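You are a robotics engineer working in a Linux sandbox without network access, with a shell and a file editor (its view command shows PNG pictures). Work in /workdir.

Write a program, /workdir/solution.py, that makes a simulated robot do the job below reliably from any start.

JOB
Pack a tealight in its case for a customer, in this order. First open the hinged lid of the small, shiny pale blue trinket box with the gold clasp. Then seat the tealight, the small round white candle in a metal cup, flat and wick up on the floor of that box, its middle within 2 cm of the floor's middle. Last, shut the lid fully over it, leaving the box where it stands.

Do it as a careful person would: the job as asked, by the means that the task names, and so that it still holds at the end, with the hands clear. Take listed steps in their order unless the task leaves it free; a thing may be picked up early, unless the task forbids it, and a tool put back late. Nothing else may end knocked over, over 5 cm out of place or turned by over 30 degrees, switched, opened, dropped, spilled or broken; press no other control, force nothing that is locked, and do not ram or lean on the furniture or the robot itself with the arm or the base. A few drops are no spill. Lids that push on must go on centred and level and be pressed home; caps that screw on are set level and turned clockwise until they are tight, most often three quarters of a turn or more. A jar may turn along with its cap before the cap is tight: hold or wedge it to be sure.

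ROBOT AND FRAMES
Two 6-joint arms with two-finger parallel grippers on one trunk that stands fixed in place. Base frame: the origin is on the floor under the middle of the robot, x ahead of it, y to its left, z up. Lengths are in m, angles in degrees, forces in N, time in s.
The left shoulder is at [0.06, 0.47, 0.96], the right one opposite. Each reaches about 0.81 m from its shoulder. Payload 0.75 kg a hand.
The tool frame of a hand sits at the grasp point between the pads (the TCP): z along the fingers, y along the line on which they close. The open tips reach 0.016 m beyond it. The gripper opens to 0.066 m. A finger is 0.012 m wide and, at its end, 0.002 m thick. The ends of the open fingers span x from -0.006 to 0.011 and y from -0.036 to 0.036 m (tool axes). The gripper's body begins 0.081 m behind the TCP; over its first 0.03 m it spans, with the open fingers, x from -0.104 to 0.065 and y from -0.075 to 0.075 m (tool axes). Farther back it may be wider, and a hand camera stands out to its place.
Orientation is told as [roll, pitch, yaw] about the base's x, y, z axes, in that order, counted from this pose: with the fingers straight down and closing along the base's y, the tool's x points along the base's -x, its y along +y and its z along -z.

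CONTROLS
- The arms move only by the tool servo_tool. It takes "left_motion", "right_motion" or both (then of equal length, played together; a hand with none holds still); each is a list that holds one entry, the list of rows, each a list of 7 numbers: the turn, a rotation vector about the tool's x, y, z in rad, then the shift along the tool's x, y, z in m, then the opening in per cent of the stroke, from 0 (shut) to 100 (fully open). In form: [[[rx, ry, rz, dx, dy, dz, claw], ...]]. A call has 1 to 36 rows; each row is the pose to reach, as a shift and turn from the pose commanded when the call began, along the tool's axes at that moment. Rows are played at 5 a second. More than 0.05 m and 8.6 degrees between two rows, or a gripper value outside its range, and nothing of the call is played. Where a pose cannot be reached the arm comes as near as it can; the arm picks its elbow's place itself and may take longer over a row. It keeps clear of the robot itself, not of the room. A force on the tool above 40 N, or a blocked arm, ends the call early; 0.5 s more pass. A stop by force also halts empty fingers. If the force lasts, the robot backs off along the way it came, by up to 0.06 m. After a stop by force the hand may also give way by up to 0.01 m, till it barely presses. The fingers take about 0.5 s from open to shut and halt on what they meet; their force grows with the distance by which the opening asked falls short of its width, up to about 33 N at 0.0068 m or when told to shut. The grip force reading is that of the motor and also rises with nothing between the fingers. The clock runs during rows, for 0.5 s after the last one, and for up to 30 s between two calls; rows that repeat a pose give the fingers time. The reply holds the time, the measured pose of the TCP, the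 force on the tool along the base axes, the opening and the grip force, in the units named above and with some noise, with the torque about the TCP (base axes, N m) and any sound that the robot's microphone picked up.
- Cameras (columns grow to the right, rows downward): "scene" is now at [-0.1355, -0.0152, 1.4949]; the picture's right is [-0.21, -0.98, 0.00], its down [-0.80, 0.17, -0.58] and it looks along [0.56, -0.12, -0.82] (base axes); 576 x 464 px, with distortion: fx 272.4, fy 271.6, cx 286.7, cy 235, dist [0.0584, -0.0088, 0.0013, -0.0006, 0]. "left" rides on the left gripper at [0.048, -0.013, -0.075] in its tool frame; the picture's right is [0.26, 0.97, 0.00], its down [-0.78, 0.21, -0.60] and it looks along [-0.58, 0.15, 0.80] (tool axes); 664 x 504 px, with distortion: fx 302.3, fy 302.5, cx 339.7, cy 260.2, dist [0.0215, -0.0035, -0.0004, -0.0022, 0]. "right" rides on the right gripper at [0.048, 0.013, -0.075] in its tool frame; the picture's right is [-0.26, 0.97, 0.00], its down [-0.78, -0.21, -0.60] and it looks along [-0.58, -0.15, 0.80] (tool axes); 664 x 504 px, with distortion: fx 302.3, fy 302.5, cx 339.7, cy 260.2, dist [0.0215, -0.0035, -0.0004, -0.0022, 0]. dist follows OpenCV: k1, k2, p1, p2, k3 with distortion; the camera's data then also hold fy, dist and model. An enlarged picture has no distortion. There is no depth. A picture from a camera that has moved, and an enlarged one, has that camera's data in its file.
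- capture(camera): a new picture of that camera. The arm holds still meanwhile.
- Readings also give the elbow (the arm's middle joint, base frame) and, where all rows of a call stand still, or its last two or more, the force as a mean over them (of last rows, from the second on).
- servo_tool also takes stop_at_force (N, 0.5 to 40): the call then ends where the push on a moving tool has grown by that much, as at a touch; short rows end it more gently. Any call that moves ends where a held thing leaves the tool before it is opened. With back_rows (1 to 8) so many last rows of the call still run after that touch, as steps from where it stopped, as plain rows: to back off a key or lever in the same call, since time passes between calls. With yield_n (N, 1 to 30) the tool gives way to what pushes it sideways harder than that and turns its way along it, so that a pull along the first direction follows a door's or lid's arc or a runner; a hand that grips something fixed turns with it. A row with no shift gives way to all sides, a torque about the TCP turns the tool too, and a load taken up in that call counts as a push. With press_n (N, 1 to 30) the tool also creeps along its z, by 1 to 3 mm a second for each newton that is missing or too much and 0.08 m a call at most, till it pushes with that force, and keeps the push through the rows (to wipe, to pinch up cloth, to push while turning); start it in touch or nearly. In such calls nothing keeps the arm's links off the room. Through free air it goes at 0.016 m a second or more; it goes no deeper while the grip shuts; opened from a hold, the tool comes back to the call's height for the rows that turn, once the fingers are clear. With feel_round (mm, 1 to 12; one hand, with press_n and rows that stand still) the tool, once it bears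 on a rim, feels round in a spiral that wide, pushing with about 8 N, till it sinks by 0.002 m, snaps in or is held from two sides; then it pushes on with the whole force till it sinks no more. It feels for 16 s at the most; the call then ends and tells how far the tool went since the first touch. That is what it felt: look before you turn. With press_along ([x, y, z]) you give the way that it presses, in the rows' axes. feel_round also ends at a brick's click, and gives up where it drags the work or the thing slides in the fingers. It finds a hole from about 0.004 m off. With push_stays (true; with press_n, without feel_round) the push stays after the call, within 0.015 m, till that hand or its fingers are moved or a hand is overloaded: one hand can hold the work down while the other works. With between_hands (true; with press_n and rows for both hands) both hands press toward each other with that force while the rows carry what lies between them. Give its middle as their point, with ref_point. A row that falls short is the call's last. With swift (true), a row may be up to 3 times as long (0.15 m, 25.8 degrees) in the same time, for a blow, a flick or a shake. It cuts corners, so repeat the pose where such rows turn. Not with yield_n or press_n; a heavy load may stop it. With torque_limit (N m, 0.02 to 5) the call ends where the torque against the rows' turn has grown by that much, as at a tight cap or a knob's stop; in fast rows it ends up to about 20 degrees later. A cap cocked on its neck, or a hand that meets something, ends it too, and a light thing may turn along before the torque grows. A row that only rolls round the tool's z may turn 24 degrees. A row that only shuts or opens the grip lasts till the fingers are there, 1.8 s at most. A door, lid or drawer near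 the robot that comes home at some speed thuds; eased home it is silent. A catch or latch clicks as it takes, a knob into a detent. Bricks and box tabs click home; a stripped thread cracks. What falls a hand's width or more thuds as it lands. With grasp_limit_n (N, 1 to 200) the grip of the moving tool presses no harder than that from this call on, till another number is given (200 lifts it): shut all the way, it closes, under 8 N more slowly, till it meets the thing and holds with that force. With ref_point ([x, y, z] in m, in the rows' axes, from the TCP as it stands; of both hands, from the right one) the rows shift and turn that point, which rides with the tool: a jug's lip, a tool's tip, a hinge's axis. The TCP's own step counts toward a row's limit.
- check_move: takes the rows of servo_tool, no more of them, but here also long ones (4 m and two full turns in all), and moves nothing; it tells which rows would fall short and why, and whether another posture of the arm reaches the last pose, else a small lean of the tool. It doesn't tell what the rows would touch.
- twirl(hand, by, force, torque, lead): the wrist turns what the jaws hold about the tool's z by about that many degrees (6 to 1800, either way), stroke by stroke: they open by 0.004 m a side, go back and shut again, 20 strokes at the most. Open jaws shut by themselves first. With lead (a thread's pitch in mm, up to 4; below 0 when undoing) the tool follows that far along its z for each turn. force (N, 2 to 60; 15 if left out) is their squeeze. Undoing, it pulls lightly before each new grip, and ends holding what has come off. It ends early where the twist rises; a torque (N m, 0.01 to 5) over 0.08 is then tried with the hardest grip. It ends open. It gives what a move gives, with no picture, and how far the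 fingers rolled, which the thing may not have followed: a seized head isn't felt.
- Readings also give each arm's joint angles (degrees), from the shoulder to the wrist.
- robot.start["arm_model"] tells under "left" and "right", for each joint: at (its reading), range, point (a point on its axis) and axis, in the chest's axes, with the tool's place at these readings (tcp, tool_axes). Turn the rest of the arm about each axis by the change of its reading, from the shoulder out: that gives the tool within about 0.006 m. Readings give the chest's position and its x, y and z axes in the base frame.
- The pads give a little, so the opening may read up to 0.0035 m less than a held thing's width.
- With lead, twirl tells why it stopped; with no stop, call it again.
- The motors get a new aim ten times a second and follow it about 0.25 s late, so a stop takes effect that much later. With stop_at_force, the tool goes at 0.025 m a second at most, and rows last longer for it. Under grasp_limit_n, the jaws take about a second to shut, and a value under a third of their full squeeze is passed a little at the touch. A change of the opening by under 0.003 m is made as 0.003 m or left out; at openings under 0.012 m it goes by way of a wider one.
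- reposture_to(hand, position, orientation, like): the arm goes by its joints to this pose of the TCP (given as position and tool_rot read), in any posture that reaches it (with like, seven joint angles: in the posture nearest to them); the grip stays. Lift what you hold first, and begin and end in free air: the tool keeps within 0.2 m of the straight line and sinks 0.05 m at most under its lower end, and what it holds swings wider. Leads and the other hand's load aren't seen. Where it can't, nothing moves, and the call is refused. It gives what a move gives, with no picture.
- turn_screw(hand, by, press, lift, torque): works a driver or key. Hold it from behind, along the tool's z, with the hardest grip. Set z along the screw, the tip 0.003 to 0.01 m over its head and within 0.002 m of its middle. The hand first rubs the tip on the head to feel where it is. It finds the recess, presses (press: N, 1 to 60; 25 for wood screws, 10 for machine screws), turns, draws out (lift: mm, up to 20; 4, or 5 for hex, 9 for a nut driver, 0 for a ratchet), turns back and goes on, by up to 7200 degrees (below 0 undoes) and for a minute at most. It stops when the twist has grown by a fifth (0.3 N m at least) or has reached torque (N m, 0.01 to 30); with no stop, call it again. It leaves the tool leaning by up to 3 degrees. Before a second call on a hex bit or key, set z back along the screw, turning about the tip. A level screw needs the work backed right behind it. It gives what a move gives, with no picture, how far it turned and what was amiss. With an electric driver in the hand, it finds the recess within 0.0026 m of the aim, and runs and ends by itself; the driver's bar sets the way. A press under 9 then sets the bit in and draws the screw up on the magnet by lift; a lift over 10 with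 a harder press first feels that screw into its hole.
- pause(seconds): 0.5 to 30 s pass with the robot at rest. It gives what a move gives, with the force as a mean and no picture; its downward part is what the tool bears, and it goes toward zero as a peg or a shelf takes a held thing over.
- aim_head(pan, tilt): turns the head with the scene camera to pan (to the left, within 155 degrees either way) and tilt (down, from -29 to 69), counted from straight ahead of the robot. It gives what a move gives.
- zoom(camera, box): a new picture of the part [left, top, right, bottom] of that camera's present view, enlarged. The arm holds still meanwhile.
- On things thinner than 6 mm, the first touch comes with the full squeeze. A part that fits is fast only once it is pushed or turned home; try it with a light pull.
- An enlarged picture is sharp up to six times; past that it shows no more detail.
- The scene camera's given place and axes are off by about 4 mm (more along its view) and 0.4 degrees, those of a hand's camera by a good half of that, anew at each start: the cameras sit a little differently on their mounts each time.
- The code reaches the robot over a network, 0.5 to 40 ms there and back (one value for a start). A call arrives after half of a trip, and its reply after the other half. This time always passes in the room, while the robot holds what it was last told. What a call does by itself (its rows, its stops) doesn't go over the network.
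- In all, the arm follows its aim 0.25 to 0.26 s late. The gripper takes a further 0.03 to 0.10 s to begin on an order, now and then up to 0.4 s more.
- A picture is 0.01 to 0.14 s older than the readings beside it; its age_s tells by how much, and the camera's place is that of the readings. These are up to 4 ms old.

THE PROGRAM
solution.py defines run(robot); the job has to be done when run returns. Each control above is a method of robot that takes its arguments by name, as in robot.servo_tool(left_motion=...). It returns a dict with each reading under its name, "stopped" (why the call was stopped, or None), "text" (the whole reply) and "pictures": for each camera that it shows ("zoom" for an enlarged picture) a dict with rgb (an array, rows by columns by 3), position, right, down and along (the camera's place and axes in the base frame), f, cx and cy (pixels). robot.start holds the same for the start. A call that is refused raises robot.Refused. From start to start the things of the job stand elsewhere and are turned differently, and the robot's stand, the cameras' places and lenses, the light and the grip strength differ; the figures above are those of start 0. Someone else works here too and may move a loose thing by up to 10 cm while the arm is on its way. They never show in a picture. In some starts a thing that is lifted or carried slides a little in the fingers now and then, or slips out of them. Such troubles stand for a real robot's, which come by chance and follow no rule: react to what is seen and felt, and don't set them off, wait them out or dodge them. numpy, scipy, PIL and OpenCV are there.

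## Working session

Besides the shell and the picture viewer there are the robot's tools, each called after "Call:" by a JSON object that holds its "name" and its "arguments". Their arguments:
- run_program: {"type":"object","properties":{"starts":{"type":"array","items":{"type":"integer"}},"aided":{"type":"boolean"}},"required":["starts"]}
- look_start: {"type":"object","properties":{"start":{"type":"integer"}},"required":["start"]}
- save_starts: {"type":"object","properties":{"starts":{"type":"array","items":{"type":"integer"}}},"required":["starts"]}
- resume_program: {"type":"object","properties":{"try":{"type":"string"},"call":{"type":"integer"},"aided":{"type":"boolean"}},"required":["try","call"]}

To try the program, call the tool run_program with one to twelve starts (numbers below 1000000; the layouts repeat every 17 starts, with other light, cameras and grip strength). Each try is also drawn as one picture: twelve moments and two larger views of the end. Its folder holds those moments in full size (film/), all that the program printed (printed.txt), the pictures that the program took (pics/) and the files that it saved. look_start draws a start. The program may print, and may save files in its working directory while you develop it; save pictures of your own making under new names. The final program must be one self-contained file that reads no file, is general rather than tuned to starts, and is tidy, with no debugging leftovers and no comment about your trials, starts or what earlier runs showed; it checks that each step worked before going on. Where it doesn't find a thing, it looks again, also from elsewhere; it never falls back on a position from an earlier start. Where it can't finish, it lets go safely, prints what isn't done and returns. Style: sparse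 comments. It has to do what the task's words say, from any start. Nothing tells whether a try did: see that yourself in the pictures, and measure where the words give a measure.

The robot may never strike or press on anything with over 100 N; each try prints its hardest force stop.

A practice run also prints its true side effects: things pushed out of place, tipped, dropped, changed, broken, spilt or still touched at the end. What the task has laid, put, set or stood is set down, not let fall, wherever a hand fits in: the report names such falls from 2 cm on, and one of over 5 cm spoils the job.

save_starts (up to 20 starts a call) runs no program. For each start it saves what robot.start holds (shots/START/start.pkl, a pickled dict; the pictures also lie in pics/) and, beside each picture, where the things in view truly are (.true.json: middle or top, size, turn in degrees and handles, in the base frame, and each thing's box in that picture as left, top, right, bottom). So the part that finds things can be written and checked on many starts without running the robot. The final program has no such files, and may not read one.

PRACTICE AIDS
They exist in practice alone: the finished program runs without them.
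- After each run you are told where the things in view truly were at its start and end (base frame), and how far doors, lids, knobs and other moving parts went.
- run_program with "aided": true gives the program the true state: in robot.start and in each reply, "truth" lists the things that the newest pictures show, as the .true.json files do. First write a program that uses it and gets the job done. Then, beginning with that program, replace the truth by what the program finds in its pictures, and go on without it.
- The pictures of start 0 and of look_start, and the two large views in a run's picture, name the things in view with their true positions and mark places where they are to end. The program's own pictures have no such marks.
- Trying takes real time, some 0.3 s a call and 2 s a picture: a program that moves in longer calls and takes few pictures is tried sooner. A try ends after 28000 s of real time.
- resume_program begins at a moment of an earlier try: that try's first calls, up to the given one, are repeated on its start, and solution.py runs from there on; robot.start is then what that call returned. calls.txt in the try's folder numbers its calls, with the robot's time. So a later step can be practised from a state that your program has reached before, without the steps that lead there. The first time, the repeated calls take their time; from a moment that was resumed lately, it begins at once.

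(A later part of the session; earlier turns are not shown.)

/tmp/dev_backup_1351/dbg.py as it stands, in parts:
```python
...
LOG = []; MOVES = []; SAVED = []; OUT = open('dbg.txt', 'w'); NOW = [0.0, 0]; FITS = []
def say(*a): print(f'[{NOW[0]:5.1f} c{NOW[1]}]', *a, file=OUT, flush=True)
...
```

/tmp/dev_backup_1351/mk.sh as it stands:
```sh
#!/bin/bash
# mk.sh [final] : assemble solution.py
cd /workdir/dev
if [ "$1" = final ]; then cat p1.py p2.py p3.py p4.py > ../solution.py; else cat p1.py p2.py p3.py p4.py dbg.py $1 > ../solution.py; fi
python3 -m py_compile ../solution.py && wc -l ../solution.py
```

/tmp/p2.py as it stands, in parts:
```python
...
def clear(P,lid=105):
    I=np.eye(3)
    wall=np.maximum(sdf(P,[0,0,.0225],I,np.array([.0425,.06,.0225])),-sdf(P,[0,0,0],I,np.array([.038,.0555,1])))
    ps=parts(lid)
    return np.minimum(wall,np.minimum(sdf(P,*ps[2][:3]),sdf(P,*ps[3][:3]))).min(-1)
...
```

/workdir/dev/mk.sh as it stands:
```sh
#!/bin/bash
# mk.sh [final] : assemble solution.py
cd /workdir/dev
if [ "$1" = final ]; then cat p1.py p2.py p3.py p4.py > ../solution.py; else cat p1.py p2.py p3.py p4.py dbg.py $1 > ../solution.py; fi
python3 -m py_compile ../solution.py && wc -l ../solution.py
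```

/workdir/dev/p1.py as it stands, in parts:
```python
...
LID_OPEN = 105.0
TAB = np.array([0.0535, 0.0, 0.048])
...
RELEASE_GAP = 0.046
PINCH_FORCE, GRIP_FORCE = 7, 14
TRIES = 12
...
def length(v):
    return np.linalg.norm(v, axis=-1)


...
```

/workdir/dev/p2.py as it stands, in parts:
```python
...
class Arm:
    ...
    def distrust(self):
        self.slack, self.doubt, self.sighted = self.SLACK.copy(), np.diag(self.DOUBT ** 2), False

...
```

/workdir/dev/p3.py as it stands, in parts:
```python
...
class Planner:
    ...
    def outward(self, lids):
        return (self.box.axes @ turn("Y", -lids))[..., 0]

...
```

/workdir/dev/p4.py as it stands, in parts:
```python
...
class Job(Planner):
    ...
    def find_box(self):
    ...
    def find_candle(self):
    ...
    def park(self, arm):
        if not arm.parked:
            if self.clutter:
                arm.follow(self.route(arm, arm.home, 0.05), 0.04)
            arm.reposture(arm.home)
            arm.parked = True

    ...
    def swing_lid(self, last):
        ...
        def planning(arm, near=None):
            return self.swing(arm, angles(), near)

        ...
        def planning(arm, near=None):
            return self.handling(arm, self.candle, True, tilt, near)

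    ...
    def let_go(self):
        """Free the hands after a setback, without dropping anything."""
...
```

Call:
{"name": "run_program", "arguments": {"starts": [69,6,14,75,74,58], "aided": true}}

```text
start 69: the program ran to its end; ended at 350 s after 147 calls; force stops 0; side effects: none; picture: runs/029_start69/film.png
truly, at the start (base frame, m): blue trinket box lid middle [0.457, -0.035, 0.971], turned to -0.0 degrees (shut 0.0, open 105.0); tealight middle [0.584, 0.269, 0.928], turned -102.0 degrees; blue trinket box middle [0.457, -0.035, 0.942], turned -107.0 degrees
truly, at the end (base frame, m): blue trinket box lid middle [0.464, -0.033, 0.971], turned to -0.0 degrees (shut 0.0, open 105.0); tealight middle [0.584, 0.269, 0.928], turned -102.0 degrees; blue trinket box middle [0.464, -0.033, 0.942], turned -106.0 degrees; sponge middle [0.67, -0.25, 0.936]; china spoon middle [0.78, 0.078, 0.924], turned -70.0 degrees; purple gift box lid middle [0.699, 0.269, 1.036], turned to 0.1 degrees (shut 0.0, open 115.0); gift box middle [0.705, 0.269, 0.977], turned -90.0 degrees
truly, parts that move: blue trinket box lid turns from 0 (shut) to 105 (open) degrees: -0 at the start, -0 to 105 on the way, -0 at the end; purple gift box lid turns from 0 (shut) to 115 (open) degrees: 0.1 at the start, 0.1 to 0.1 on the way, 0.1 at the end; spray bottle trigger turns from 0 (shut) to 20 (open) degrees: -0 at the start, -0 to -0 on the way, -0 at the end

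start 6: the program ran to its end; ended at 290 s after 119 calls; force stops 0; side effects: none; picture: runs/029_start6/film.png
truly, at the start (base frame, m): blue trinket box lid middle [0.388, -0.066, 0.971], turned to -0.0 degrees (shut 0.0, open 105.0); tealight middle [0.402, 0.273, 0.928], turned 149.0 degrees; blue trinket box middle [0.388, -0.066, 0.942], turned 158.0 degrees; purple gift box lid middle [0.642, 0.22, 1.036], turned to 0.1 degrees (shut 0.0, open 115.0); gift box middle [0.648, 0.22, 0.977], turned -90.0 degrees
truly, at the end (base frame, m): blue trinket box lid middle [0.376, -0.096, 0.971], turned to -0.0 degrees (shut 0.0, open 105.0); tealight middle [0.402, 0.273, 0.928], turned 149.0 degrees; trinket blue top [0.376, -0.096, 0.925], turned 159.0 degrees; orange-handled panda mug middle [0.66, 0.395, 0.96], turned -90.0 degrees; purple gift box lid middle [0.642, 0.22, 1.036], turned to 0.1 degrees (shut 0.0, open 115.0); blue trinket box middle [0.376, -0.096, 0.942], turned 159.0 degrees
truly, parts that move: blue trinket box lid turns from 0 (shut) to 105 (open) degrees: -0 at the start, -0 to 105 on the way, -0 at the end; purple gift box lid turns from 0 (shut) to 115 (open) degrees: 0.1 at the start, 0.1 to 0.1 on the way, 0.1 at the end; spray bottle trigger turns from 0 (shut) to 20 (open) degrees: -0 at the start, -0 to -0 on the way, -0 at the end

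start 14: the program ran to its end; ended at 363 s after 152 calls; force stops 0; side effects: none; picture: runs/029_start14/film.png
truly, at the start (base frame, m): blue trinket box lid middle [0.428, -0.012, 0.971], turned to -0.0 degrees (shut 0.0, open 105.0); tealight middle [0.471, 0.17, 0.928], turned 116.0 degrees; blue trinket box middle [0.428, -0.012, 0.942], turned -101.0 degrees; purple gift box lid middle [0.639, 0.12, 1.036], turned to 0.1 degrees (shut 0.0, open 115.0); gift box middle [0.645, 0.12, 0.977], turned -90.0 degrees
truly, at the end (base frame, m): blue trinket box lid middle [0.44, -0.015, 0.971], turned to -0.0 degrees (shut 0.0, open 105.0); tealight middle [0.471, 0.17, 0.928], turned 116.0 degrees; trinket blue top [0.441, -0.015, 0.925], turned -98.0 degrees; blue trinket box middle [0.441, -0.015, 0.942], turned -98.0 degrees; purple gift box lid middle [0.639, 0.12, 1.036], turned to 0.1 degrees (shut 0.0, open 115.0); gift box middle [0.645, 0.12, 0.977], turned -90.0 degrees; china spoon middle [0.72, -0.071, 0.924], turned -70.0 degrees; orange-handled panda mug middle [0.657, 0.295, 0.96], turned -90.0 degrees
truly, parts that move: blue trinket box lid turns from 0 (shut) to 105 (open) degrees: -0 at the start, -0 to 105 on the way, -0 at the end; purple gift box lid turns from 0 (shut) to 115 (open) degrees: 0.1 at the start, 0.1 to 0.1 on the way, 0.1 at the end

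start 75: the program ran to its end; ended at 278 s after 121 calls; force stops 0; side effects: none; picture: runs/029_start75/film.png
truly, at the start (base frame, m): blue trinket box lid middle [0.454, -0.083, 0.971], turned to -0.0 degrees (shut 0.0, open 105.0); tealight middle [0.365, 0.212, 0.928], turned -147.0 degrees; blue trinket box middle [0.454, -0.083, 0.942], turned 176.0 degrees; purple gift box lid middle [0.605, 0.17, 1.036], turned to 0.1 degrees (shut 0.0, open 115.0); gift box middle [0.611, 0.17, 0.977], turned -90.0 degrees
truly, at the end (base frame, m): blue trinket box lid middle [0.455, -0.101, 0.971], turned to -0.0 degrees (shut 0.0, open 105.0); tealight middle [0.365, 0.212, 0.928], turned -147.0 degrees; trinket blue top [0.455, -0.101, 0.925], turned 176.0 degrees; orange-handled panda mug middle [0.623, 0.345, 0.96], turned -90.0 degrees; sponge middle [0.62, -0.3, 0.936]; artificial tulip middle [0.636, 0.766, 0.935], turned -90.0 degrees; purple gift box lid middle [0.605, 0.17, 1.036], turned to 0.1 degrees (shut 0.0, open 115.0)
truly, parts that move: blue trinket box lid turns from 0 (shut) to 105 (open) degrees: -0 at the start, -0 to 105 on the way, -0 at the end; purple gift box lid turns from 0 (shut) to 115 (open) degrees: 0.1 at the start, 0.1 to 0.1 on the way, 0.1 at the end; spray bottle trigger turns from 0 (shut) to 20 (open) degrees: -0 at the start, -0 to -0 on the way, -0 at the end

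start 74: the program ran to its end; ended at 348 s after 142 calls; force stops 0; side effects: none; picture: runs/029_start74/film.png
truly, at the start (base frame, m): blue trinket box lid middle [0.388, -0.066, 0.971], turned to -0.0 degrees (shut 0.0, open 105.0); tealight middle [0.402, 0.273, 0.928], turned 149.0 degrees; blue trinket box middle [0.388, -0.066, 0.942], turned 158.0 degrees; purple gift box lid middle [0.642, 0.22, 1.036], turned to 0.1 degrees (shut 0.0, open 115.0); gift box middle [0.648, 0.22, 0.977], turned -90.0 degrees
truly, at the end (base frame, m): blue trinket box lid middle [0.375, -0.089, 0.971], turned to -0.0 degrees (shut 0.0, open 105.0); tealight middle [0.402, 0.273, 0.928], turned 149.0 degrees; trinket blue top [0.374, -0.089, 0.925], turned 159.0 degrees; blue trinket box middle [0.374, -0.089, 0.942], turned 159.0 degrees; china spoon middle [0.723, 0.029, 0.924], turned -70.0 degrees; sponge middle [0.67, -0.25, 0.936]; purple gift box lid middle [0.642, 0.22, 1.036], turned to 0.1 degrees (shut 0.0, open 115.0); gift box middle [0.648, 0.22, 0.977], turned -90.0 degrees; orange-handled panda mug middle [0.66, 0.395, 0.96], turned -90.0 degrees
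truly, parts that move: blue trinket box lid turns from 0 (shut) to 105 (open) degrees: -0 at the start, -0 to 105 on the way, -0 at the end; purple gift box lid turns from 0 (shut) to 115 (open) degrees: 0.1 at the start, 0.1 to 0.1 on the way, 0.1 at the end; spray bottle trigger turns from 0 (shut) to 20 (open) degrees: -0 at the start, -0 to -0 on the way, -0 at the end

start 58: the program ran to its end; ended at 321 s after 133 calls; force stops 0; side effects: none; picture: runs/029_start58/film.png
truly, at the start (base frame, m): blue trinket box lid middle [0.454, -0.083, 0.971], turned to -0.0 degrees (shut 0.0, open 105.0); tealight middle [0.365, 0.212, 0.928], turned -147.0 degrees; blue trinket box middle [0.454, -0.083, 0.942], turned 176.0 degrees; purple gift box lid middle [0.605, 0.17, 1.036], turned to 0.1 degrees (shut 0.0, open 115.0); gift box middle [0.611, 0.17, 0.977], turned -90.0 degrees
truly, at the end (base frame, m): blue trinket box lid middle [0.459, -0.09, 0.971], turned to -0.0 degrees (shut 0.0, open 105.0); tealight middle [0.365, 0.212, 0.928], turned -147.0 degrees; trinket blue top [0.459, -0.091, 0.925], turned 178.0 degrees; blue trinket box middle [0.459, -0.091, 0.942], turned 178.0 degrees; china spoon middle [0.686, -0.02, 0.924], turned -70.0 degrees; purple gift box lid middle [0.605, 0.17, 1.036], turned to 0.1 degrees (shut 0.0, open 115.0); gift box middle [0.611, 0.17, 0.977], turned -90.0 degrees; sponge middle [0.62, -0.3, 0.936]; wooden mug lid middle [0.826, 0.05, 1.015], turned -82.0 degrees; bear mug middle [0.826, 0.034, 0.961], turned -82.0 degrees; orange-handled panda mug middle [0.623, 0.345, 0.96], turned -90.0 degrees; cat mug middle [0.812, 0.183, 0.97], turned -94.0 degrees; wooden mug lid middle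 [0.816, 0.2, 1.032], turned -94.0 degrees; spray bottle trigger middle [0.743, -0.33, 1.145], turned to -0.0 degrees (shut 0.0, open 20.0); spray bottle middle [0.78, -0.33, 1.055], turned 0.0 degrees; artificial tulip middle [0.636, 0.766, 0.935], turned -90.0 degrees
truly, parts that move: blue trinket box lid turns from 0 (shut) to 105 (open) degrees: -0 at the start, -0 to 105 on the way, -0 at the end; purple gift box lid turns from 0 (shut) to 115 (open) degrees: 0.1 at the start, 0.1 to 0.1 on the way, 0.1 at the end; spray bottle trigger turns from 0 (shut) to 20 (open) degrees: -0 at the start, -0 to -0 on the way, -0 at the end
```

```bash
cd /workdir; for r in runs/029*; do echo "== $r $(grep -h "CREEP\|SETBACK\|Error" $r/dbg.txt | sed 's/.*CREEP//' | cut -c1-60 | tr '\n' '|') thuds $(grep -c thud $r/dbg.txt)"; done
```

```text
== runs/029_start14  0 102 4| 102 0 2| 0 103 4| 103 0 1| 0 105 3| 105 0 1| 0 105 3| 105 0 2| thuds 1
== runs/029_start58  0 105 12| 105 0 4| 0 105 6| 105 0 5| 0 105 4| 105 0 4| 0 105 6| 105 0 5| thuds 1
== runs/029_start6 [ 39.6 c23] SETBACK stopped in row 13 (right hand): the held| slip 104.0| 0 0 0| 0 100 12| 100 0 2| 0 105 8| 105 0 1|[276.2 c112] SETBACK stopped in row 13 (right hand): the hel| slip 104.0| 0 0 0| thuds 4
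== runs/029_start69  0 105 3| 105 0 2| 0 105 1|[167.4 c71] SETBACK stopped in row 28 (left hand): the held | slip -1.5| 0 105 3| 105 0 0| 0 105 4| 105 0 2| thuds 4
== runs/029_start74  0 105 9| 105 0 3| 0 102 12| 102 0 4| 0 101 13| 101 0 1| 0 105 5| 105 0 4| thuds 3
== runs/029_start75  0 105 6| 105 0 2| 0 105 5|[154.3 c67] SETBACK stopped in row 22 (right hand): the held| slip -1.5|[190.8 c84] SETBACK stopped in row 7 (right hand): the held | slip 104.0| 0 0 0| 0 105 5|[268.4 c116] SETBACK stopped in row 23 (right hand): the hel| slip -1.5| thuds 2
```

```bash
cat > /tmp/walk.py <<'E'
import numpy as np
U,V=np.meshgrid(np.arange(42.9,57.3,.25),np.arange(-2.4,2.5,.25)); T=np.c_[U.ravel(),V.ravel()]
def walk(tips,l0,l1,lean0,lean105,band=1.5,creep=.8):
    "tips: N x 2 (u,v) of the tip edge's middle in the lid frame; returns the least overlap"
    tips=tips.copy(); least=np.full(len(tips),99.)
    lids=np.linspace(l0,l1,36); rel=np.radians(90-(lean0+(lean105-lean0)*lids/105)-lids)
    for k in range(len(lids)-1):
        back=np.array([np.cos(rel[k]),np.sin(rel[k])]); side=np.array([-back[1],back[0]])
        D=T[None]-tips[:,None]; d=D@back; s=D@side
        inside=(d>0)&(np.abs(s)<5.1+.25*d)
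        area=inside.sum(1)/16; least=np.minimum(least,area)
        dm=np.where(inside,d,99).min(1,keepdims=True)
        w=inside*np.maximum(band-(d-dm),0)+1e-9
        c=w@T/w.sum(1,keepdims=True); a=rel[k+1]-rel[k]
        R=np.array([[np.cos(a),-np.sin(a)],[np.sin(a),np.cos(a)]])
        tips=c+(tips-c)@R.T
        tips[:,1]+=creep*abs(a)*(np.cos(np.radians(lids[k]))+(.5 if l1>l0 else -.3))
    return least
def tip_for(padz,tab,l0,lean0,lean105):
    r=np.radians(90-(lean0+(lean105-lean0)*l0/105)-l0)
    return np.array(tab)-(16-padz)*np.array([np.cos(r),np.sin(r)])
if __name__=='__main__':
    us=np.arange(47,58,1.); vs=np.arange(5,-5.1,-1.)
    for name,a in dict(open_hinge=(0,104,-17,-40),open_30=(0,104,28,31),open_50=(0,104,50,72),shut_hinge=(104,0,-17,-40),shut_30=(104,0,28,31),shut_50=(104,0,50,72)).items():
        G=np.array([(u,v) for v in vs for u in us]); L=walk(G,*a).reshape(len(vs),-1)
        print(name,'orig',tip_for(13.5,(53.5,0),a[0],*a[2:]).round(1),'t1',tip_for(12.5,(53,0),a[0],*a[2:]).round(1),'t2',tip_for(13,(53,-1),a[0],*a[2:]).round(1))
        for v,row in zip(vs,L): print(f'{v:3.0f}|',' '.join(f'{x:2.0f}' for x in row[1:-1]))
E
python3 /tmp/walk.py
```

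```text
open_hinge orig [54.2 -2.4] t1 [54.  -3.3] t2 [53.9 -3.9]
  5|  0  0  0  0  0  0  0  0  0
  4|  0  0  0  0  0  0  0  0  0
  3|  0  0  0  0  0  0  0  0  0
  2|  2  2  2  2  1  1  1  1  1
  1|  8  8  8  8  6  6  6  6  6
  0| 20 20 20 18 15 14 14 13 12
 -1| 32 33 33 30 25 22 21 20 18
 -2| 43 44 44 38 34 31 28 26 23
 -3| 48 53 51 46 41 37 34 30 26
 -4| 50 55 56 52 46 42 38 33 28
 -5| 50 55 59 54 49 44 39 34 30
open_30 orig [52.3 -2.2] t1 [51.4 -3.1] t2 [51.6 -3.6]
  5|  0  0  0  0  0  0  0  0  0
  4|  0  0  0  0  0  0  0  0  0
  3|  4  4  4  3  2  1  0  0  0
  2| 11 11 11  8  6  4  2  1  0
  1| 21 21 19 16 12  9  6  4  3
  0| 33 33 30 25 20 15 11  9  6
 -1| 45 43 38 33 28 23 18 14 11
 -2| 46 44 42 39 35 30 25 20 16
 -3| 33 33 32 32 30 29 26 23 20
 -4| 18 18 18 18 18 18 17 16 15
 -5|  8  8  8  8  8  8  8  8  8
open_50 orig [51.6 -1.6] t1 [50.3 -2.2] t2 [50.7 -2.9]
  5|  3  3  3  2  1  0  0  0  0
  4|  8  8  8  7  5  3  1  0  0
  3| 16 16 14 12  9  6  3  2  0
  2| 26 24 22 18 14 10  6  4  1
  1| 35 33 30 25 20 15 10  6  3
  0| 44 39 34 29 24 19 14  9  6
 -1| 41 41 38 33 28 23 18 13  9
 -2| 32 33 34 34 32 27 22 17 12
 -3| 25 26 27 28 28 28 25 20 15
 -4| 18 18 19 20 21 21 21 19 15
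 -5| 12 12 13 13 13 13 13 13 12
shut_hinge orig [51.2 -1.1] t1 [49.8 -1.5] t2 [50.3 -2.3]
  5|  3  3  4  4  4  4  3  1  0
  4|  7  7  7  7  7  7  5  2  0
  3| 11 11 12 12 12 12  8  4  1
  2| 16 17 18 18 18 16 11  6  2
  1| 22 24 24 24 24 19 14  8  3
  0| 28 30 30 30 26 21 16 11  6
 -1| 35 36 36 34 29 24 19 14  8
 -2| 42 42 41 36 31 26 21 16 11
 -3| 48 48 43 38 33 28 23 18 13
 -4| 53 48 43 38 33 28 23 18 13
 -5| 52 47 42 37 32 27 22 17 12
shut_30 orig [51.7  1.8] t1 [50.5  2.5] t2 [50.9  1.1]
  5|  3  3  3  3  3  3  3  3  3
  4|  7  7  7  7  7  7  7  7  7
  3| 13 13 13 13 13 13 13 13 12
  2| 22 22 22 22 22 21 20 18 14
  1| 31 31 31 30 28 25 20 15 10
  0| 40 38 35 30 25 20 15 10  6
 -1| 33 31 28 25 20 15 10  6  3
 -2| 23 22 20 17 14 11  7  3  1
 -3| 13 13 13 11  9  6  4  2  0
 -4|  6  6  6  6  5  3  2  0  0
 -5|  2  2  2  2  2  1  0  0  0
shut_50 orig [53.3  2.5] t1 [52.7  3.5] t2 [52.8  2. ]
  5|  2  0  0  0  0  0  0  0  0
  4|  1  0  0  0  0  0  0  0  0
  3|  5  5  5  5  5  5  5  4  4
  2| 27 27 27 26 25 22 20 17 14
  1| 39 39 39 36 31 28 24 21 17
  0| 27 27 27 27 23 20 18 16 14
 -1| 16 16 16 16 13 12 10  9  7
 -2|  4  4  4  4  3  3  2  2  1
 -3|  0  0  0  0  0  0  0  0  0
 -4|  0  0  0  0  0  0  0  0  0
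 -5|  0  0  0  0  0  0  0  0  0
```

```bash
cd /workdir/dev; sed -i 's/PINCH_FORCE, GRIP_FORCE = 7, 14/PINCH_FORCE, GRIP_FORCE = 3, 14/' p1.py; cat > exp_pinch.py <<'E'


def _exp(robot):
    global TAB
    job = Job(robot)
    rnd = np.random.default_rng(int(robot.start['pictures']['scene']['rgb'].sum()) % 100000)
    def truth():
        for n, k, o in LOG[::-1]:
            L = [t for t in o.get('truth', []) if t['name'] == 'blue trinket box lid']
            if L: return np.array(L[0]['pivot']), L[0]['now']
    P = {}
    _lu = Job.line_up
    def line_up(s, plan, planning, sight):
        plan = _lu(s, plan, planning, sight); P['x'] = plan.x
        lids = np.array(planning.__closure__[0].cell_contents())
        plan.position[1:-1] += (P['d'][0] - P['d'][2] * np.minimum(np.abs(lids - lids[0]) / 15, 1))[:, None] * s.outward(lids)
        plan.position[1:-1] += P['d'][1] * s.outward(lids + 90)
        return plan
    Job.line_up = line_up
    n = 0
    while n < 18:
        n += 1
        P['d'] = rnd.uniform([-.0025, -.003, -.002], [.0025, .003, .002]); P['x'] = None
        try:
            for arm in job.arms: job.park(arm); arm.distrust()
            job.find_box()
            if job.clutter is None: job.find_candle()
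            last = LID_OPEN - 1 if job.box.lid < 50 else -1.5
            p0, a0 = truth(); job.swing_lid(last); res = 'ok'
        except (Setback, robot.Refused) as e:
            res = 'slip' if isinstance(e, Slip) else 'hold' if 'hold' in str(e) else 'other'
            for _ in range(3):
                try: job.let_go(); break
                except (Setback, robot.Refused): pass
        p1, a1 = truth()
        if P['x'] is not None: say('TRIAL', res, round(a0), round(a1), round(length(p1 - p0) * 1e3), *np.round(P['d'] * 1e3, 2), round(P['x'][0]), round(P['x'][2]), round(P['x'][5]))
    LOG.clear(); SAVED.clear()
_run = _exp
def overlay(tag): FITS.clear()
E
bash mk.sh exp_pinch.py
```

```text
1286 ../solution.py
```

Call:
{"name": "run_program", "arguments": {"starts": [2,19,1,8,7,24,14,13], "aided": true}}

```text
start 2: the program ran to its end; ended at 721 s after 300 calls; force stops 0; side effects: none; picture: runs/030_start2/film.png
truly, at the start (base frame, m): blue trinket box lid middle [0.409, -0.07, 0.971], turned to -0.0 degrees (shut 0.0, open 105.0); tealight middle [0.408, 0.28, 0.928], turned -149.0 degrees; blue trinket box middle [0.409, -0.07, 0.942], turned 144.0 degrees; purple gift box lid middle [0.658, 0.17, 1.036], turned to 0.1 degrees (shut 0.0, open 115.0); gift box middle [0.664, 0.17, 0.977], turned -90.0 degrees
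truly, at the end (base frame, m): blue trinket box lid middle [0.392, -0.087, 0.971], turned to -0.0 degrees (shut 0.0, open 105.0); tealight middle [0.408, 0.28, 0.928], turned -149.0 degrees; trinket blue top [0.392, -0.087, 0.925], turned 144.0 degrees; blue trinket box middle [0.392, -0.087, 0.942], turned 144.0 degrees; purple gift box lid middle [0.658, 0.17, 1.036], turned to 0.1 degrees (shut 0.0, open 115.0); gift box middle [0.664, 0.17, 0.977], turned -90.0 degrees; china spoon middle [0.739, -0.021, 0.924], turned -70.0 degrees; sponge middle [0.67, -0.3, 0.936]; orange-handled panda mug middle [0.676, 0.345, 0.96], turned -90.0 degrees
truly, parts that move: blue trinket box lid turns from 0 (shut) to 105 (open) degrees: -0 at the start, -0 to 105 on the way, -0 at the end; purple gift box lid turns from 0 (shut) to 115 (open) degrees: 0.1 at the start, 0.1 to 0.1 on the way, 0.1 at the end

start 19: the program ran to its end; ended at 680 s after 305 calls; force stops 0; side effects: none; picture: runs/030_start19/film.png
truly, at the start (base frame, m): blue trinket box lid middle [0.409, -0.07, 0.971], turned to -0.0 degrees (shut 0.0, open 105.0); tealight middle [0.408, 0.28, 0.928], turned -149.0 degrees; blue trinket box middle [0.409, -0.07, 0.942], turned 144.0 degrees; purple gift box lid middle [0.658, 0.17, 1.036], turned to 0.1 degrees (shut 0.0, open 115.0)
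truly, at the end (base frame, m): blue trinket box lid middle [0.373, -0.135, 1.01], turned to 92.3 degrees (shut 0.0, open 105.0); tealight middle [0.408, 0.28, 0.928], turned -149.0 degrees; trinket blue top [0.402, -0.093, 0.925], turned 145.0 degrees; orange-handled panda mug middle [0.676, 0.345, 0.96], turned -90.0 degrees
truly, parts that move: blue trinket box lid turns from 0 (shut) to 105 (open) degrees: -0 at the start, -0 to 105 on the way, 92.3 at the end; purple gift box lid turns from 0 (shut) to 115 (open) degrees: 0.1 at the start, 0.1 to 0.1 on the way, 0.1 at the end

start 1: the program ran to its end; ended at 728 s after 315 calls; force stops 0; side effects: none; picture: runs/030_start1/film.png
truly, at the start (base frame, m): blue trinket box lid middle [0.457, -0.035, 0.971], turned to -0.0 degrees (shut 0.0, open 105.0); tealight middle [0.584, 0.269, 0.928], turned -102.0 degrees; blue trinket box middle [0.457, -0.035, 0.942], turned -107.0 degrees
truly, at the end (base frame, m): blue trinket box lid middle [0.468, -0.034, 0.971], turned to -0.0 degrees (shut 0.0, open 105.0); tealight middle [0.584, 0.269, 0.928], turned -102.0 degrees
truly, parts that move: blue trinket box lid turns from 0 (shut) to 105 (open) degrees: -0 at the start, -0 to 105 on the way, -0 at the end; purple gift box lid turns from 0 (shut) to 115 (open) degrees: 0.1 at the start, 0.1 to 0.1 on the way, 0.1 at the end; spray bottle trigger turns from 0 (shut) to 20 (open) degrees: -0 at the start, -0 to -0 on the way, -0 at the end

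start 8: the program ran to its end; ended at 708 s after 302 calls; force stops 0; side effects: none; picture: runs/030_start8/film.png
truly, at the start (base frame, m): blue trinket box lid middle [0.355, 0.08, 0.971], turned to -0.0 degrees (shut 0.0, open 105.0); tealight middle [0.376, 0.221, 0.928], turned 21.0 degrees; trinket blue top [0.355, 0.08, 0.925], turned 137.0 degrees; blue trinket box middle [0.355, 0.08, 0.942], turned 137.0 degrees; purple gift box lid middle [0.649, 0.272, 1.036], turned to 0.1 degrees (shut 0.0, open 115.0); gift box middle [0.655, 0.272, 0.977], turned -90.0 degrees; water jug middle [0.7, -0.51, 1.005], turned 110.0 degrees; sponge middle [0.62, -0.25, 0.936]
truly, at the end (base frame, m): blue trinket box lid middle [0.313, 0.036, 1.008], turned to 102.2 degrees (shut 0.0, open 105.0); tealight middle [0.376, 0.221, 0.928], turned 21.0 degrees; blue trinket box middle [0.352, 0.081, 0.942], turned 139.0 degrees; purple gift box lid middle [0.649, 0.272, 1.036], turned to 0.1 degrees (shut 0.0, open 115.0); gift box middle [0.655, 0.272, 0.977], turned -90.0 degrees; water jug middle [0.7, -0.51, 1.005], turned 110.0 degrees; sponge middle [0.62, -0.25, 0.936]
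truly, parts that move: blue trinket box lid turns from 0 (shut) to 105 (open) degrees: -0 at the start, -0 to 105 on the way, 102.2 at the end; purple gift box lid turns from 0 (shut) to 115 (open) degrees: 0.1 at the start, 0.1 to 0.1 on the way, 0.1 at the end

start 7: the program ran to its end; ended at 720 s after 301 calls; force stops 0; side effects: trinket blue was pushed out of place; picture: runs/030_start7/film.png
truly, at the start (base frame, m): blue trinket box lid middle [0.454, -0.083, 0.971], turned to -0.0 degrees (shut 0.0, open 105.0); tealight middle [0.365, 0.212, 0.928], turned -147.0 degrees; blue trinket box middle [0.454, -0.083, 0.942], turned 176.0 degrees; purple gift box lid middle [0.605, 0.17, 1.036], turned to 0.1 degrees (shut 0.0, open 115.0); gift box middle [0.611, 0.17, 0.977], turned -90.0 degrees
truly, at the end (base frame, m): blue trinket box lid middle [0.441, -0.137, 0.971], turned to -0.0 degrees (shut 0.0, open 105.0); tealight middle [0.365, 0.212, 0.928], turned -147.0 degrees; trinket blue top [0.441, -0.138, 0.925], turned -175.0 degrees; blue trinket box middle [0.441, -0.138, 0.942], turned -175.0 degrees; china spoon middle [0.686, -0.02, 0.924], turned -70.0 degrees; sponge middle [0.62, -0.3, 0.936]; purple gift box lid middle [0.605, 0.17, 1.036], turned to 0.1 degrees (shut 0.0, open 115.0); gift box middle [0.611, 0.17, 0.977], turned -90.0 degrees; orange-handled panda mug middle [0.623, 0.345, 0.96], turned -90.0 degrees; bear mug middle [0.826, 0.034, 0.961], turned -82.0 degrees; wooden mug lid middle [0.826, 0.05, 1.015], turned -82.0 degrees; spray bottle trigger middle [0.743, -0.33, 1.145], turned to -0.0 degrees (shut 0.0, open 20.0); spray bottle middle [0.78, -0.33, 1.055], turned 0.0 degrees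; artificial tulip middle [0.636, 0.766, 0.935], turned -90.0 degrees
truly, parts that move: blue trinket box lid turns from 0 (shut) to 105 (open) degrees: -0 at the start, -0 to 105 on the way, -0 at the end; purple gift box lid turns from 0 (shut) to 115 (open) degrees: 0.1 at the start, 0.1 to 0.1 on the way, 0.1 at the end; spray bottle trigger turns from 0 (shut) to 20 (open) degrees: -0 at the start, -0 to -0 on the way, -0 at the end

start 24: the program ran to its end; ended at 741 s after 310 calls; force stops 0; side effects: none; picture: runs/030_start24/film.png
truly, at the start (base frame, m): blue trinket box lid middle [0.454, -0.083, 0.971], turned to -0.0 degrees (shut 0.0, open 105.0); tealight middle [0.365, 0.212, 0.928], turned -147.0 degrees; blue trinket box middle [0.454, -0.083, 0.942], turned 176.0 degrees; purple gift box lid middle [0.605, 0.17, 1.036], turned to 0.1 degrees (shut 0.0, open 115.0); gift box middle [0.611, 0.17, 0.977], turned -90.0 degrees
truly, at the end (base frame, m): blue trinket box lid middle [0.438, -0.165, 1.007], turned to 105.0 degrees (shut 0.0, open 105.0); tealight middle [0.365, 0.212, 0.928], turned -147.0 degrees; trinket blue top [0.443, -0.104, 0.925], turned 175.0 degrees; blue trinket box middle [0.443, -0.104, 0.942], turned 175.0 degrees; sponge middle [0.62, -0.3, 0.936]; spray bottle trigger middle [0.743, -0.33, 1.145], turned to -0.0 degrees (shut 0.0, open 20.0); china spoon middle [0.686, -0.02, 0.924], turned -70.0 degrees; spray bottle middle [0.78, -0.33, 1.055], turned 0.0 degrees; purple gift box lid middle [0.605, 0.17, 1.036], turned to 0.1 degrees (shut 0.0, open 115.0); orange-handled panda mug middle [0.623, 0.345, 0.96], turned -90.0 degrees; gift box middle [0.611, 0.17, 0.977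], turned -90.0 degrees; artificial tulip middle [0.636, 0.766, 0.935], turned -90.0 degrees
truly, parts that move: blue trinket box lid turns from 0 (shut) to 105 (open) degrees: -0 at the start, -0 to 105 on the way, 105 at the end; purple gift box lid turns from 0 (shut) to 115 (open) degrees: 0.1 at the start, 0.1 to 0.1 on the way, 0.1 at the end; spray bottle trigger turns from 0 (shut) to 20 (open) degrees: -0 at the start, -0 to -0 on the way, -0 at the end

start 14: the program ran to its end; ended at 772 s after 316 calls; force stops 0; side effects: none; picture: runs/030_start14/film.png
truly, at the start (base frame, m): blue trinket box lid middle [0.428, -0.012, 0.971], turned to -0.0 degrees (shut 0.0, open 105.0); tealight middle [0.471, 0.17, 0.928], turned 116.0 degrees; blue trinket box middle [0.428, -0.012, 0.942], turned -101.0 degrees; purple gift box lid middle [0.639, 0.12, 1.036], turned to 0.1 degrees (shut 0.0, open 115.0); gift box middle [0.645, 0.12, 0.977], turned -90.0 degrees
truly, at the end (base frame, m): blue trinket box lid middle [0.447, -0.017, 0.971], turned to -0.0 degrees (shut 0.0, open 105.0); tealight middle [0.471, 0.17, 0.928], turned 116.0 degrees; orange-handled panda mug middle [0.657, 0.295, 0.96], turned -90.0 degrees
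truly, parts that move: blue trinket box lid turns from 0 (shut) to 105 (open) degrees: -0 at the start, -0 to 105 on the way, -0 at the end; purple gift box lid turns from 0 (shut) to 115 (open) degrees: 0.1 at the start, 0.1 to 0.1 on the way, 0.1 at the end

start 13: the program ran to its end; ended at 725 s after 308 calls; force stops 0; side effects: none; picture: runs/030_start13/film.png
truly, at the start (base frame, m): blue trinket box lid middle [0.427, -0.022, 0.971], turned to -0.0 degrees (shut 0.0, open 105.0); tealight middle [0.375, 0.124, 0.928], turned -125.0 degrees; blue trinket box middle [0.427, -0.021, 0.942], turned 12.0 degrees; purple gift box lid middle [0.649, 0.19, 1.036], turned to 0.1 degrees (shut 0.0, open 115.0)
truly, at the end (base frame, m): blue trinket box lid middle [0.431, -0.022, 0.971], turned to -0.0 degrees (shut 0.0, open 105.0); tealight middle [0.375, 0.124, 0.928], turned -125.0 degrees; trinket blue top [0.431, -0.021, 0.925], turned 17.0 degrees; blue trinket box middle [0.431, -0.021, 0.942], turned 17.0 degrees; sponge middle [0.62, -0.3, 0.936]; china spoon middle [0.73, -0.001, 0.924], turned -70.0 degrees; purple gift box lid middle [0.649, 0.19, 1.036], turned to 0.1 degrees (shut 0.0, open 115.0); gift box middle [0.655, 0.19, 0.977], turned -90.0 degrees; spray bottle trigger middle [0.743, -0.33, 1.145], turned to -0.0 degrees (shut 0.0, open 20.0); spray bottle middle [0.78, -0.33, 1.055], turned 0.0 degrees; orange-handled panda mug middle [0.667, 0.365, 0.96], turned -90.0 degrees; artificial tulip middle [0.636, 0.766, 0.935], turned -90.0 degrees; bear mug middle [0.87, 0.054, 0.961], turned -82.0 degrees; wooden mug lid middle [0.87, 0.07, 1.015], turned -82.0 degrees
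truly, parts that move: blue trinket box lid turns from 0 (shut) to 105 (open) degrees: -0 at the start, -0 to 105 on the way, -0 at the end; purple gift box lid turns from 0 (shut) to 115 (open) degrees: 0.1 at the start, 0.1 to 0.1 on the way, 0.1 at the end; spray bottle trigger turns from 0 (shut) to 20 (open) degrees: -0 at the start, -0 to -0 on the way, -0 at the end
```

```bash
cd /workdir; cat > /tmp/tr.py <<'E'
import glob,sys,numpy as np
R=[]
for run in sorted(sum([glob.glob(f'/workdir/runs/{p}*') for p in sys.argv[1:]],[])):
    for l in open(run+'/dbg.txt'):
        if 'TRIAL' in l:
            w=l.split('TRIAL')[1].split(); R.append((w[0],)+tuple(map(float,w[1:])))
for op in (1,0):
  for name,lo,hi in (('hinge',-99,5),('mid',5,39),('steep',39,99)):
    S=[r for r in R if (r[1]<50)==op and lo<=r[7]<hi]
    if not S: continue
    X=np.array([r[4:7] for r in S]); y=np.array([r[0] in('slip','hold') for r in S]); mv=np.array([r[3] for r in S])
    print('open' if op else 'shut',name,len(S),'bad',y.sum(),'other',sum(r[0]=='other' for r in S),'moved max',mv.max(),'fit',np.linalg.lstsq(np.c_[np.ones(len(S)),X],mv,rcond=None)[0].round(1))
    print('   ',' '.join(f'{r[0][0]}({r[4]:.1f},{r[5]:.1f},{r[6]:.1f})' for r in sorted(S,key=lambda r:r[5]) if r[0] in('slip','hold')))
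E
python3 /tmp/tr.py 030
```

```text
open hinge 42 bad 16 other 0 moved max 11.0 fit [ 4.9 -0.1 -0.6  0. ]
    s(-0.3,-2.5,-0.5) s(-0.0,-2.5,-1.6) h(-0.8,-1.8,-1.4) s(-0.7,-1.6,0.5) s(-1.7,-0.2,1.7) s(2.5,-0.2,0.2) s(-0.4,-0.1,-1.4) h(-0.5,0.4,-1.0) s(-1.1,0.4,1.1) h(-2.2,0.8,-0.6) s(0.1,1.1,1.6) h(1.7,1.7,-0.2) h(1.9,2.6,0.9) s(0.2,2.8,-1.5) h(-1.1,2.8,-1.4) s(1.3,2.9,1.9)
open mid 14 bad 3 other 0 moved max 6.0 fit [ 2.6 -0.4  0.2 -0. ]
    s(1.8,1.4,0.8) s(2.0,1.6,0.1) s(0.7,2.0,-1.7)
open steep 22 bad 2 other 0 moved max 6.0 fit [ 3.  -0.2  0.1  0.3]
    s(-1.7,1.0,1.8) s(-1.8,1.0,1.8)
shut hinge 30 bad 3 other 0 moved max 8.0 fit [ 3.   0.   0.  -0.6]
    s(0.3,-0.9,0.5) s(-2.4,2.6,1.2) s(-2.5,2.7,1.4)
shut mid 15 bad 3 other 0 moved max 6.0 fit [ 3.8 -0.1  0.5 -0.2]
    s(-2.0,1.0,0.3) s(-2.2,1.4,-0.1) s(-1.4,2.7,-0.2)
shut steep 18 bad 4 other 2 moved max 7.0 fit [ 1.9 -0.1  0.3 -0.4]
    s(0.1,-1.7,-0.8) s(-1.6,0.0,-0.3) s(-2.1,1.8,0.2) s(-0.9,2.0,1.4)
```

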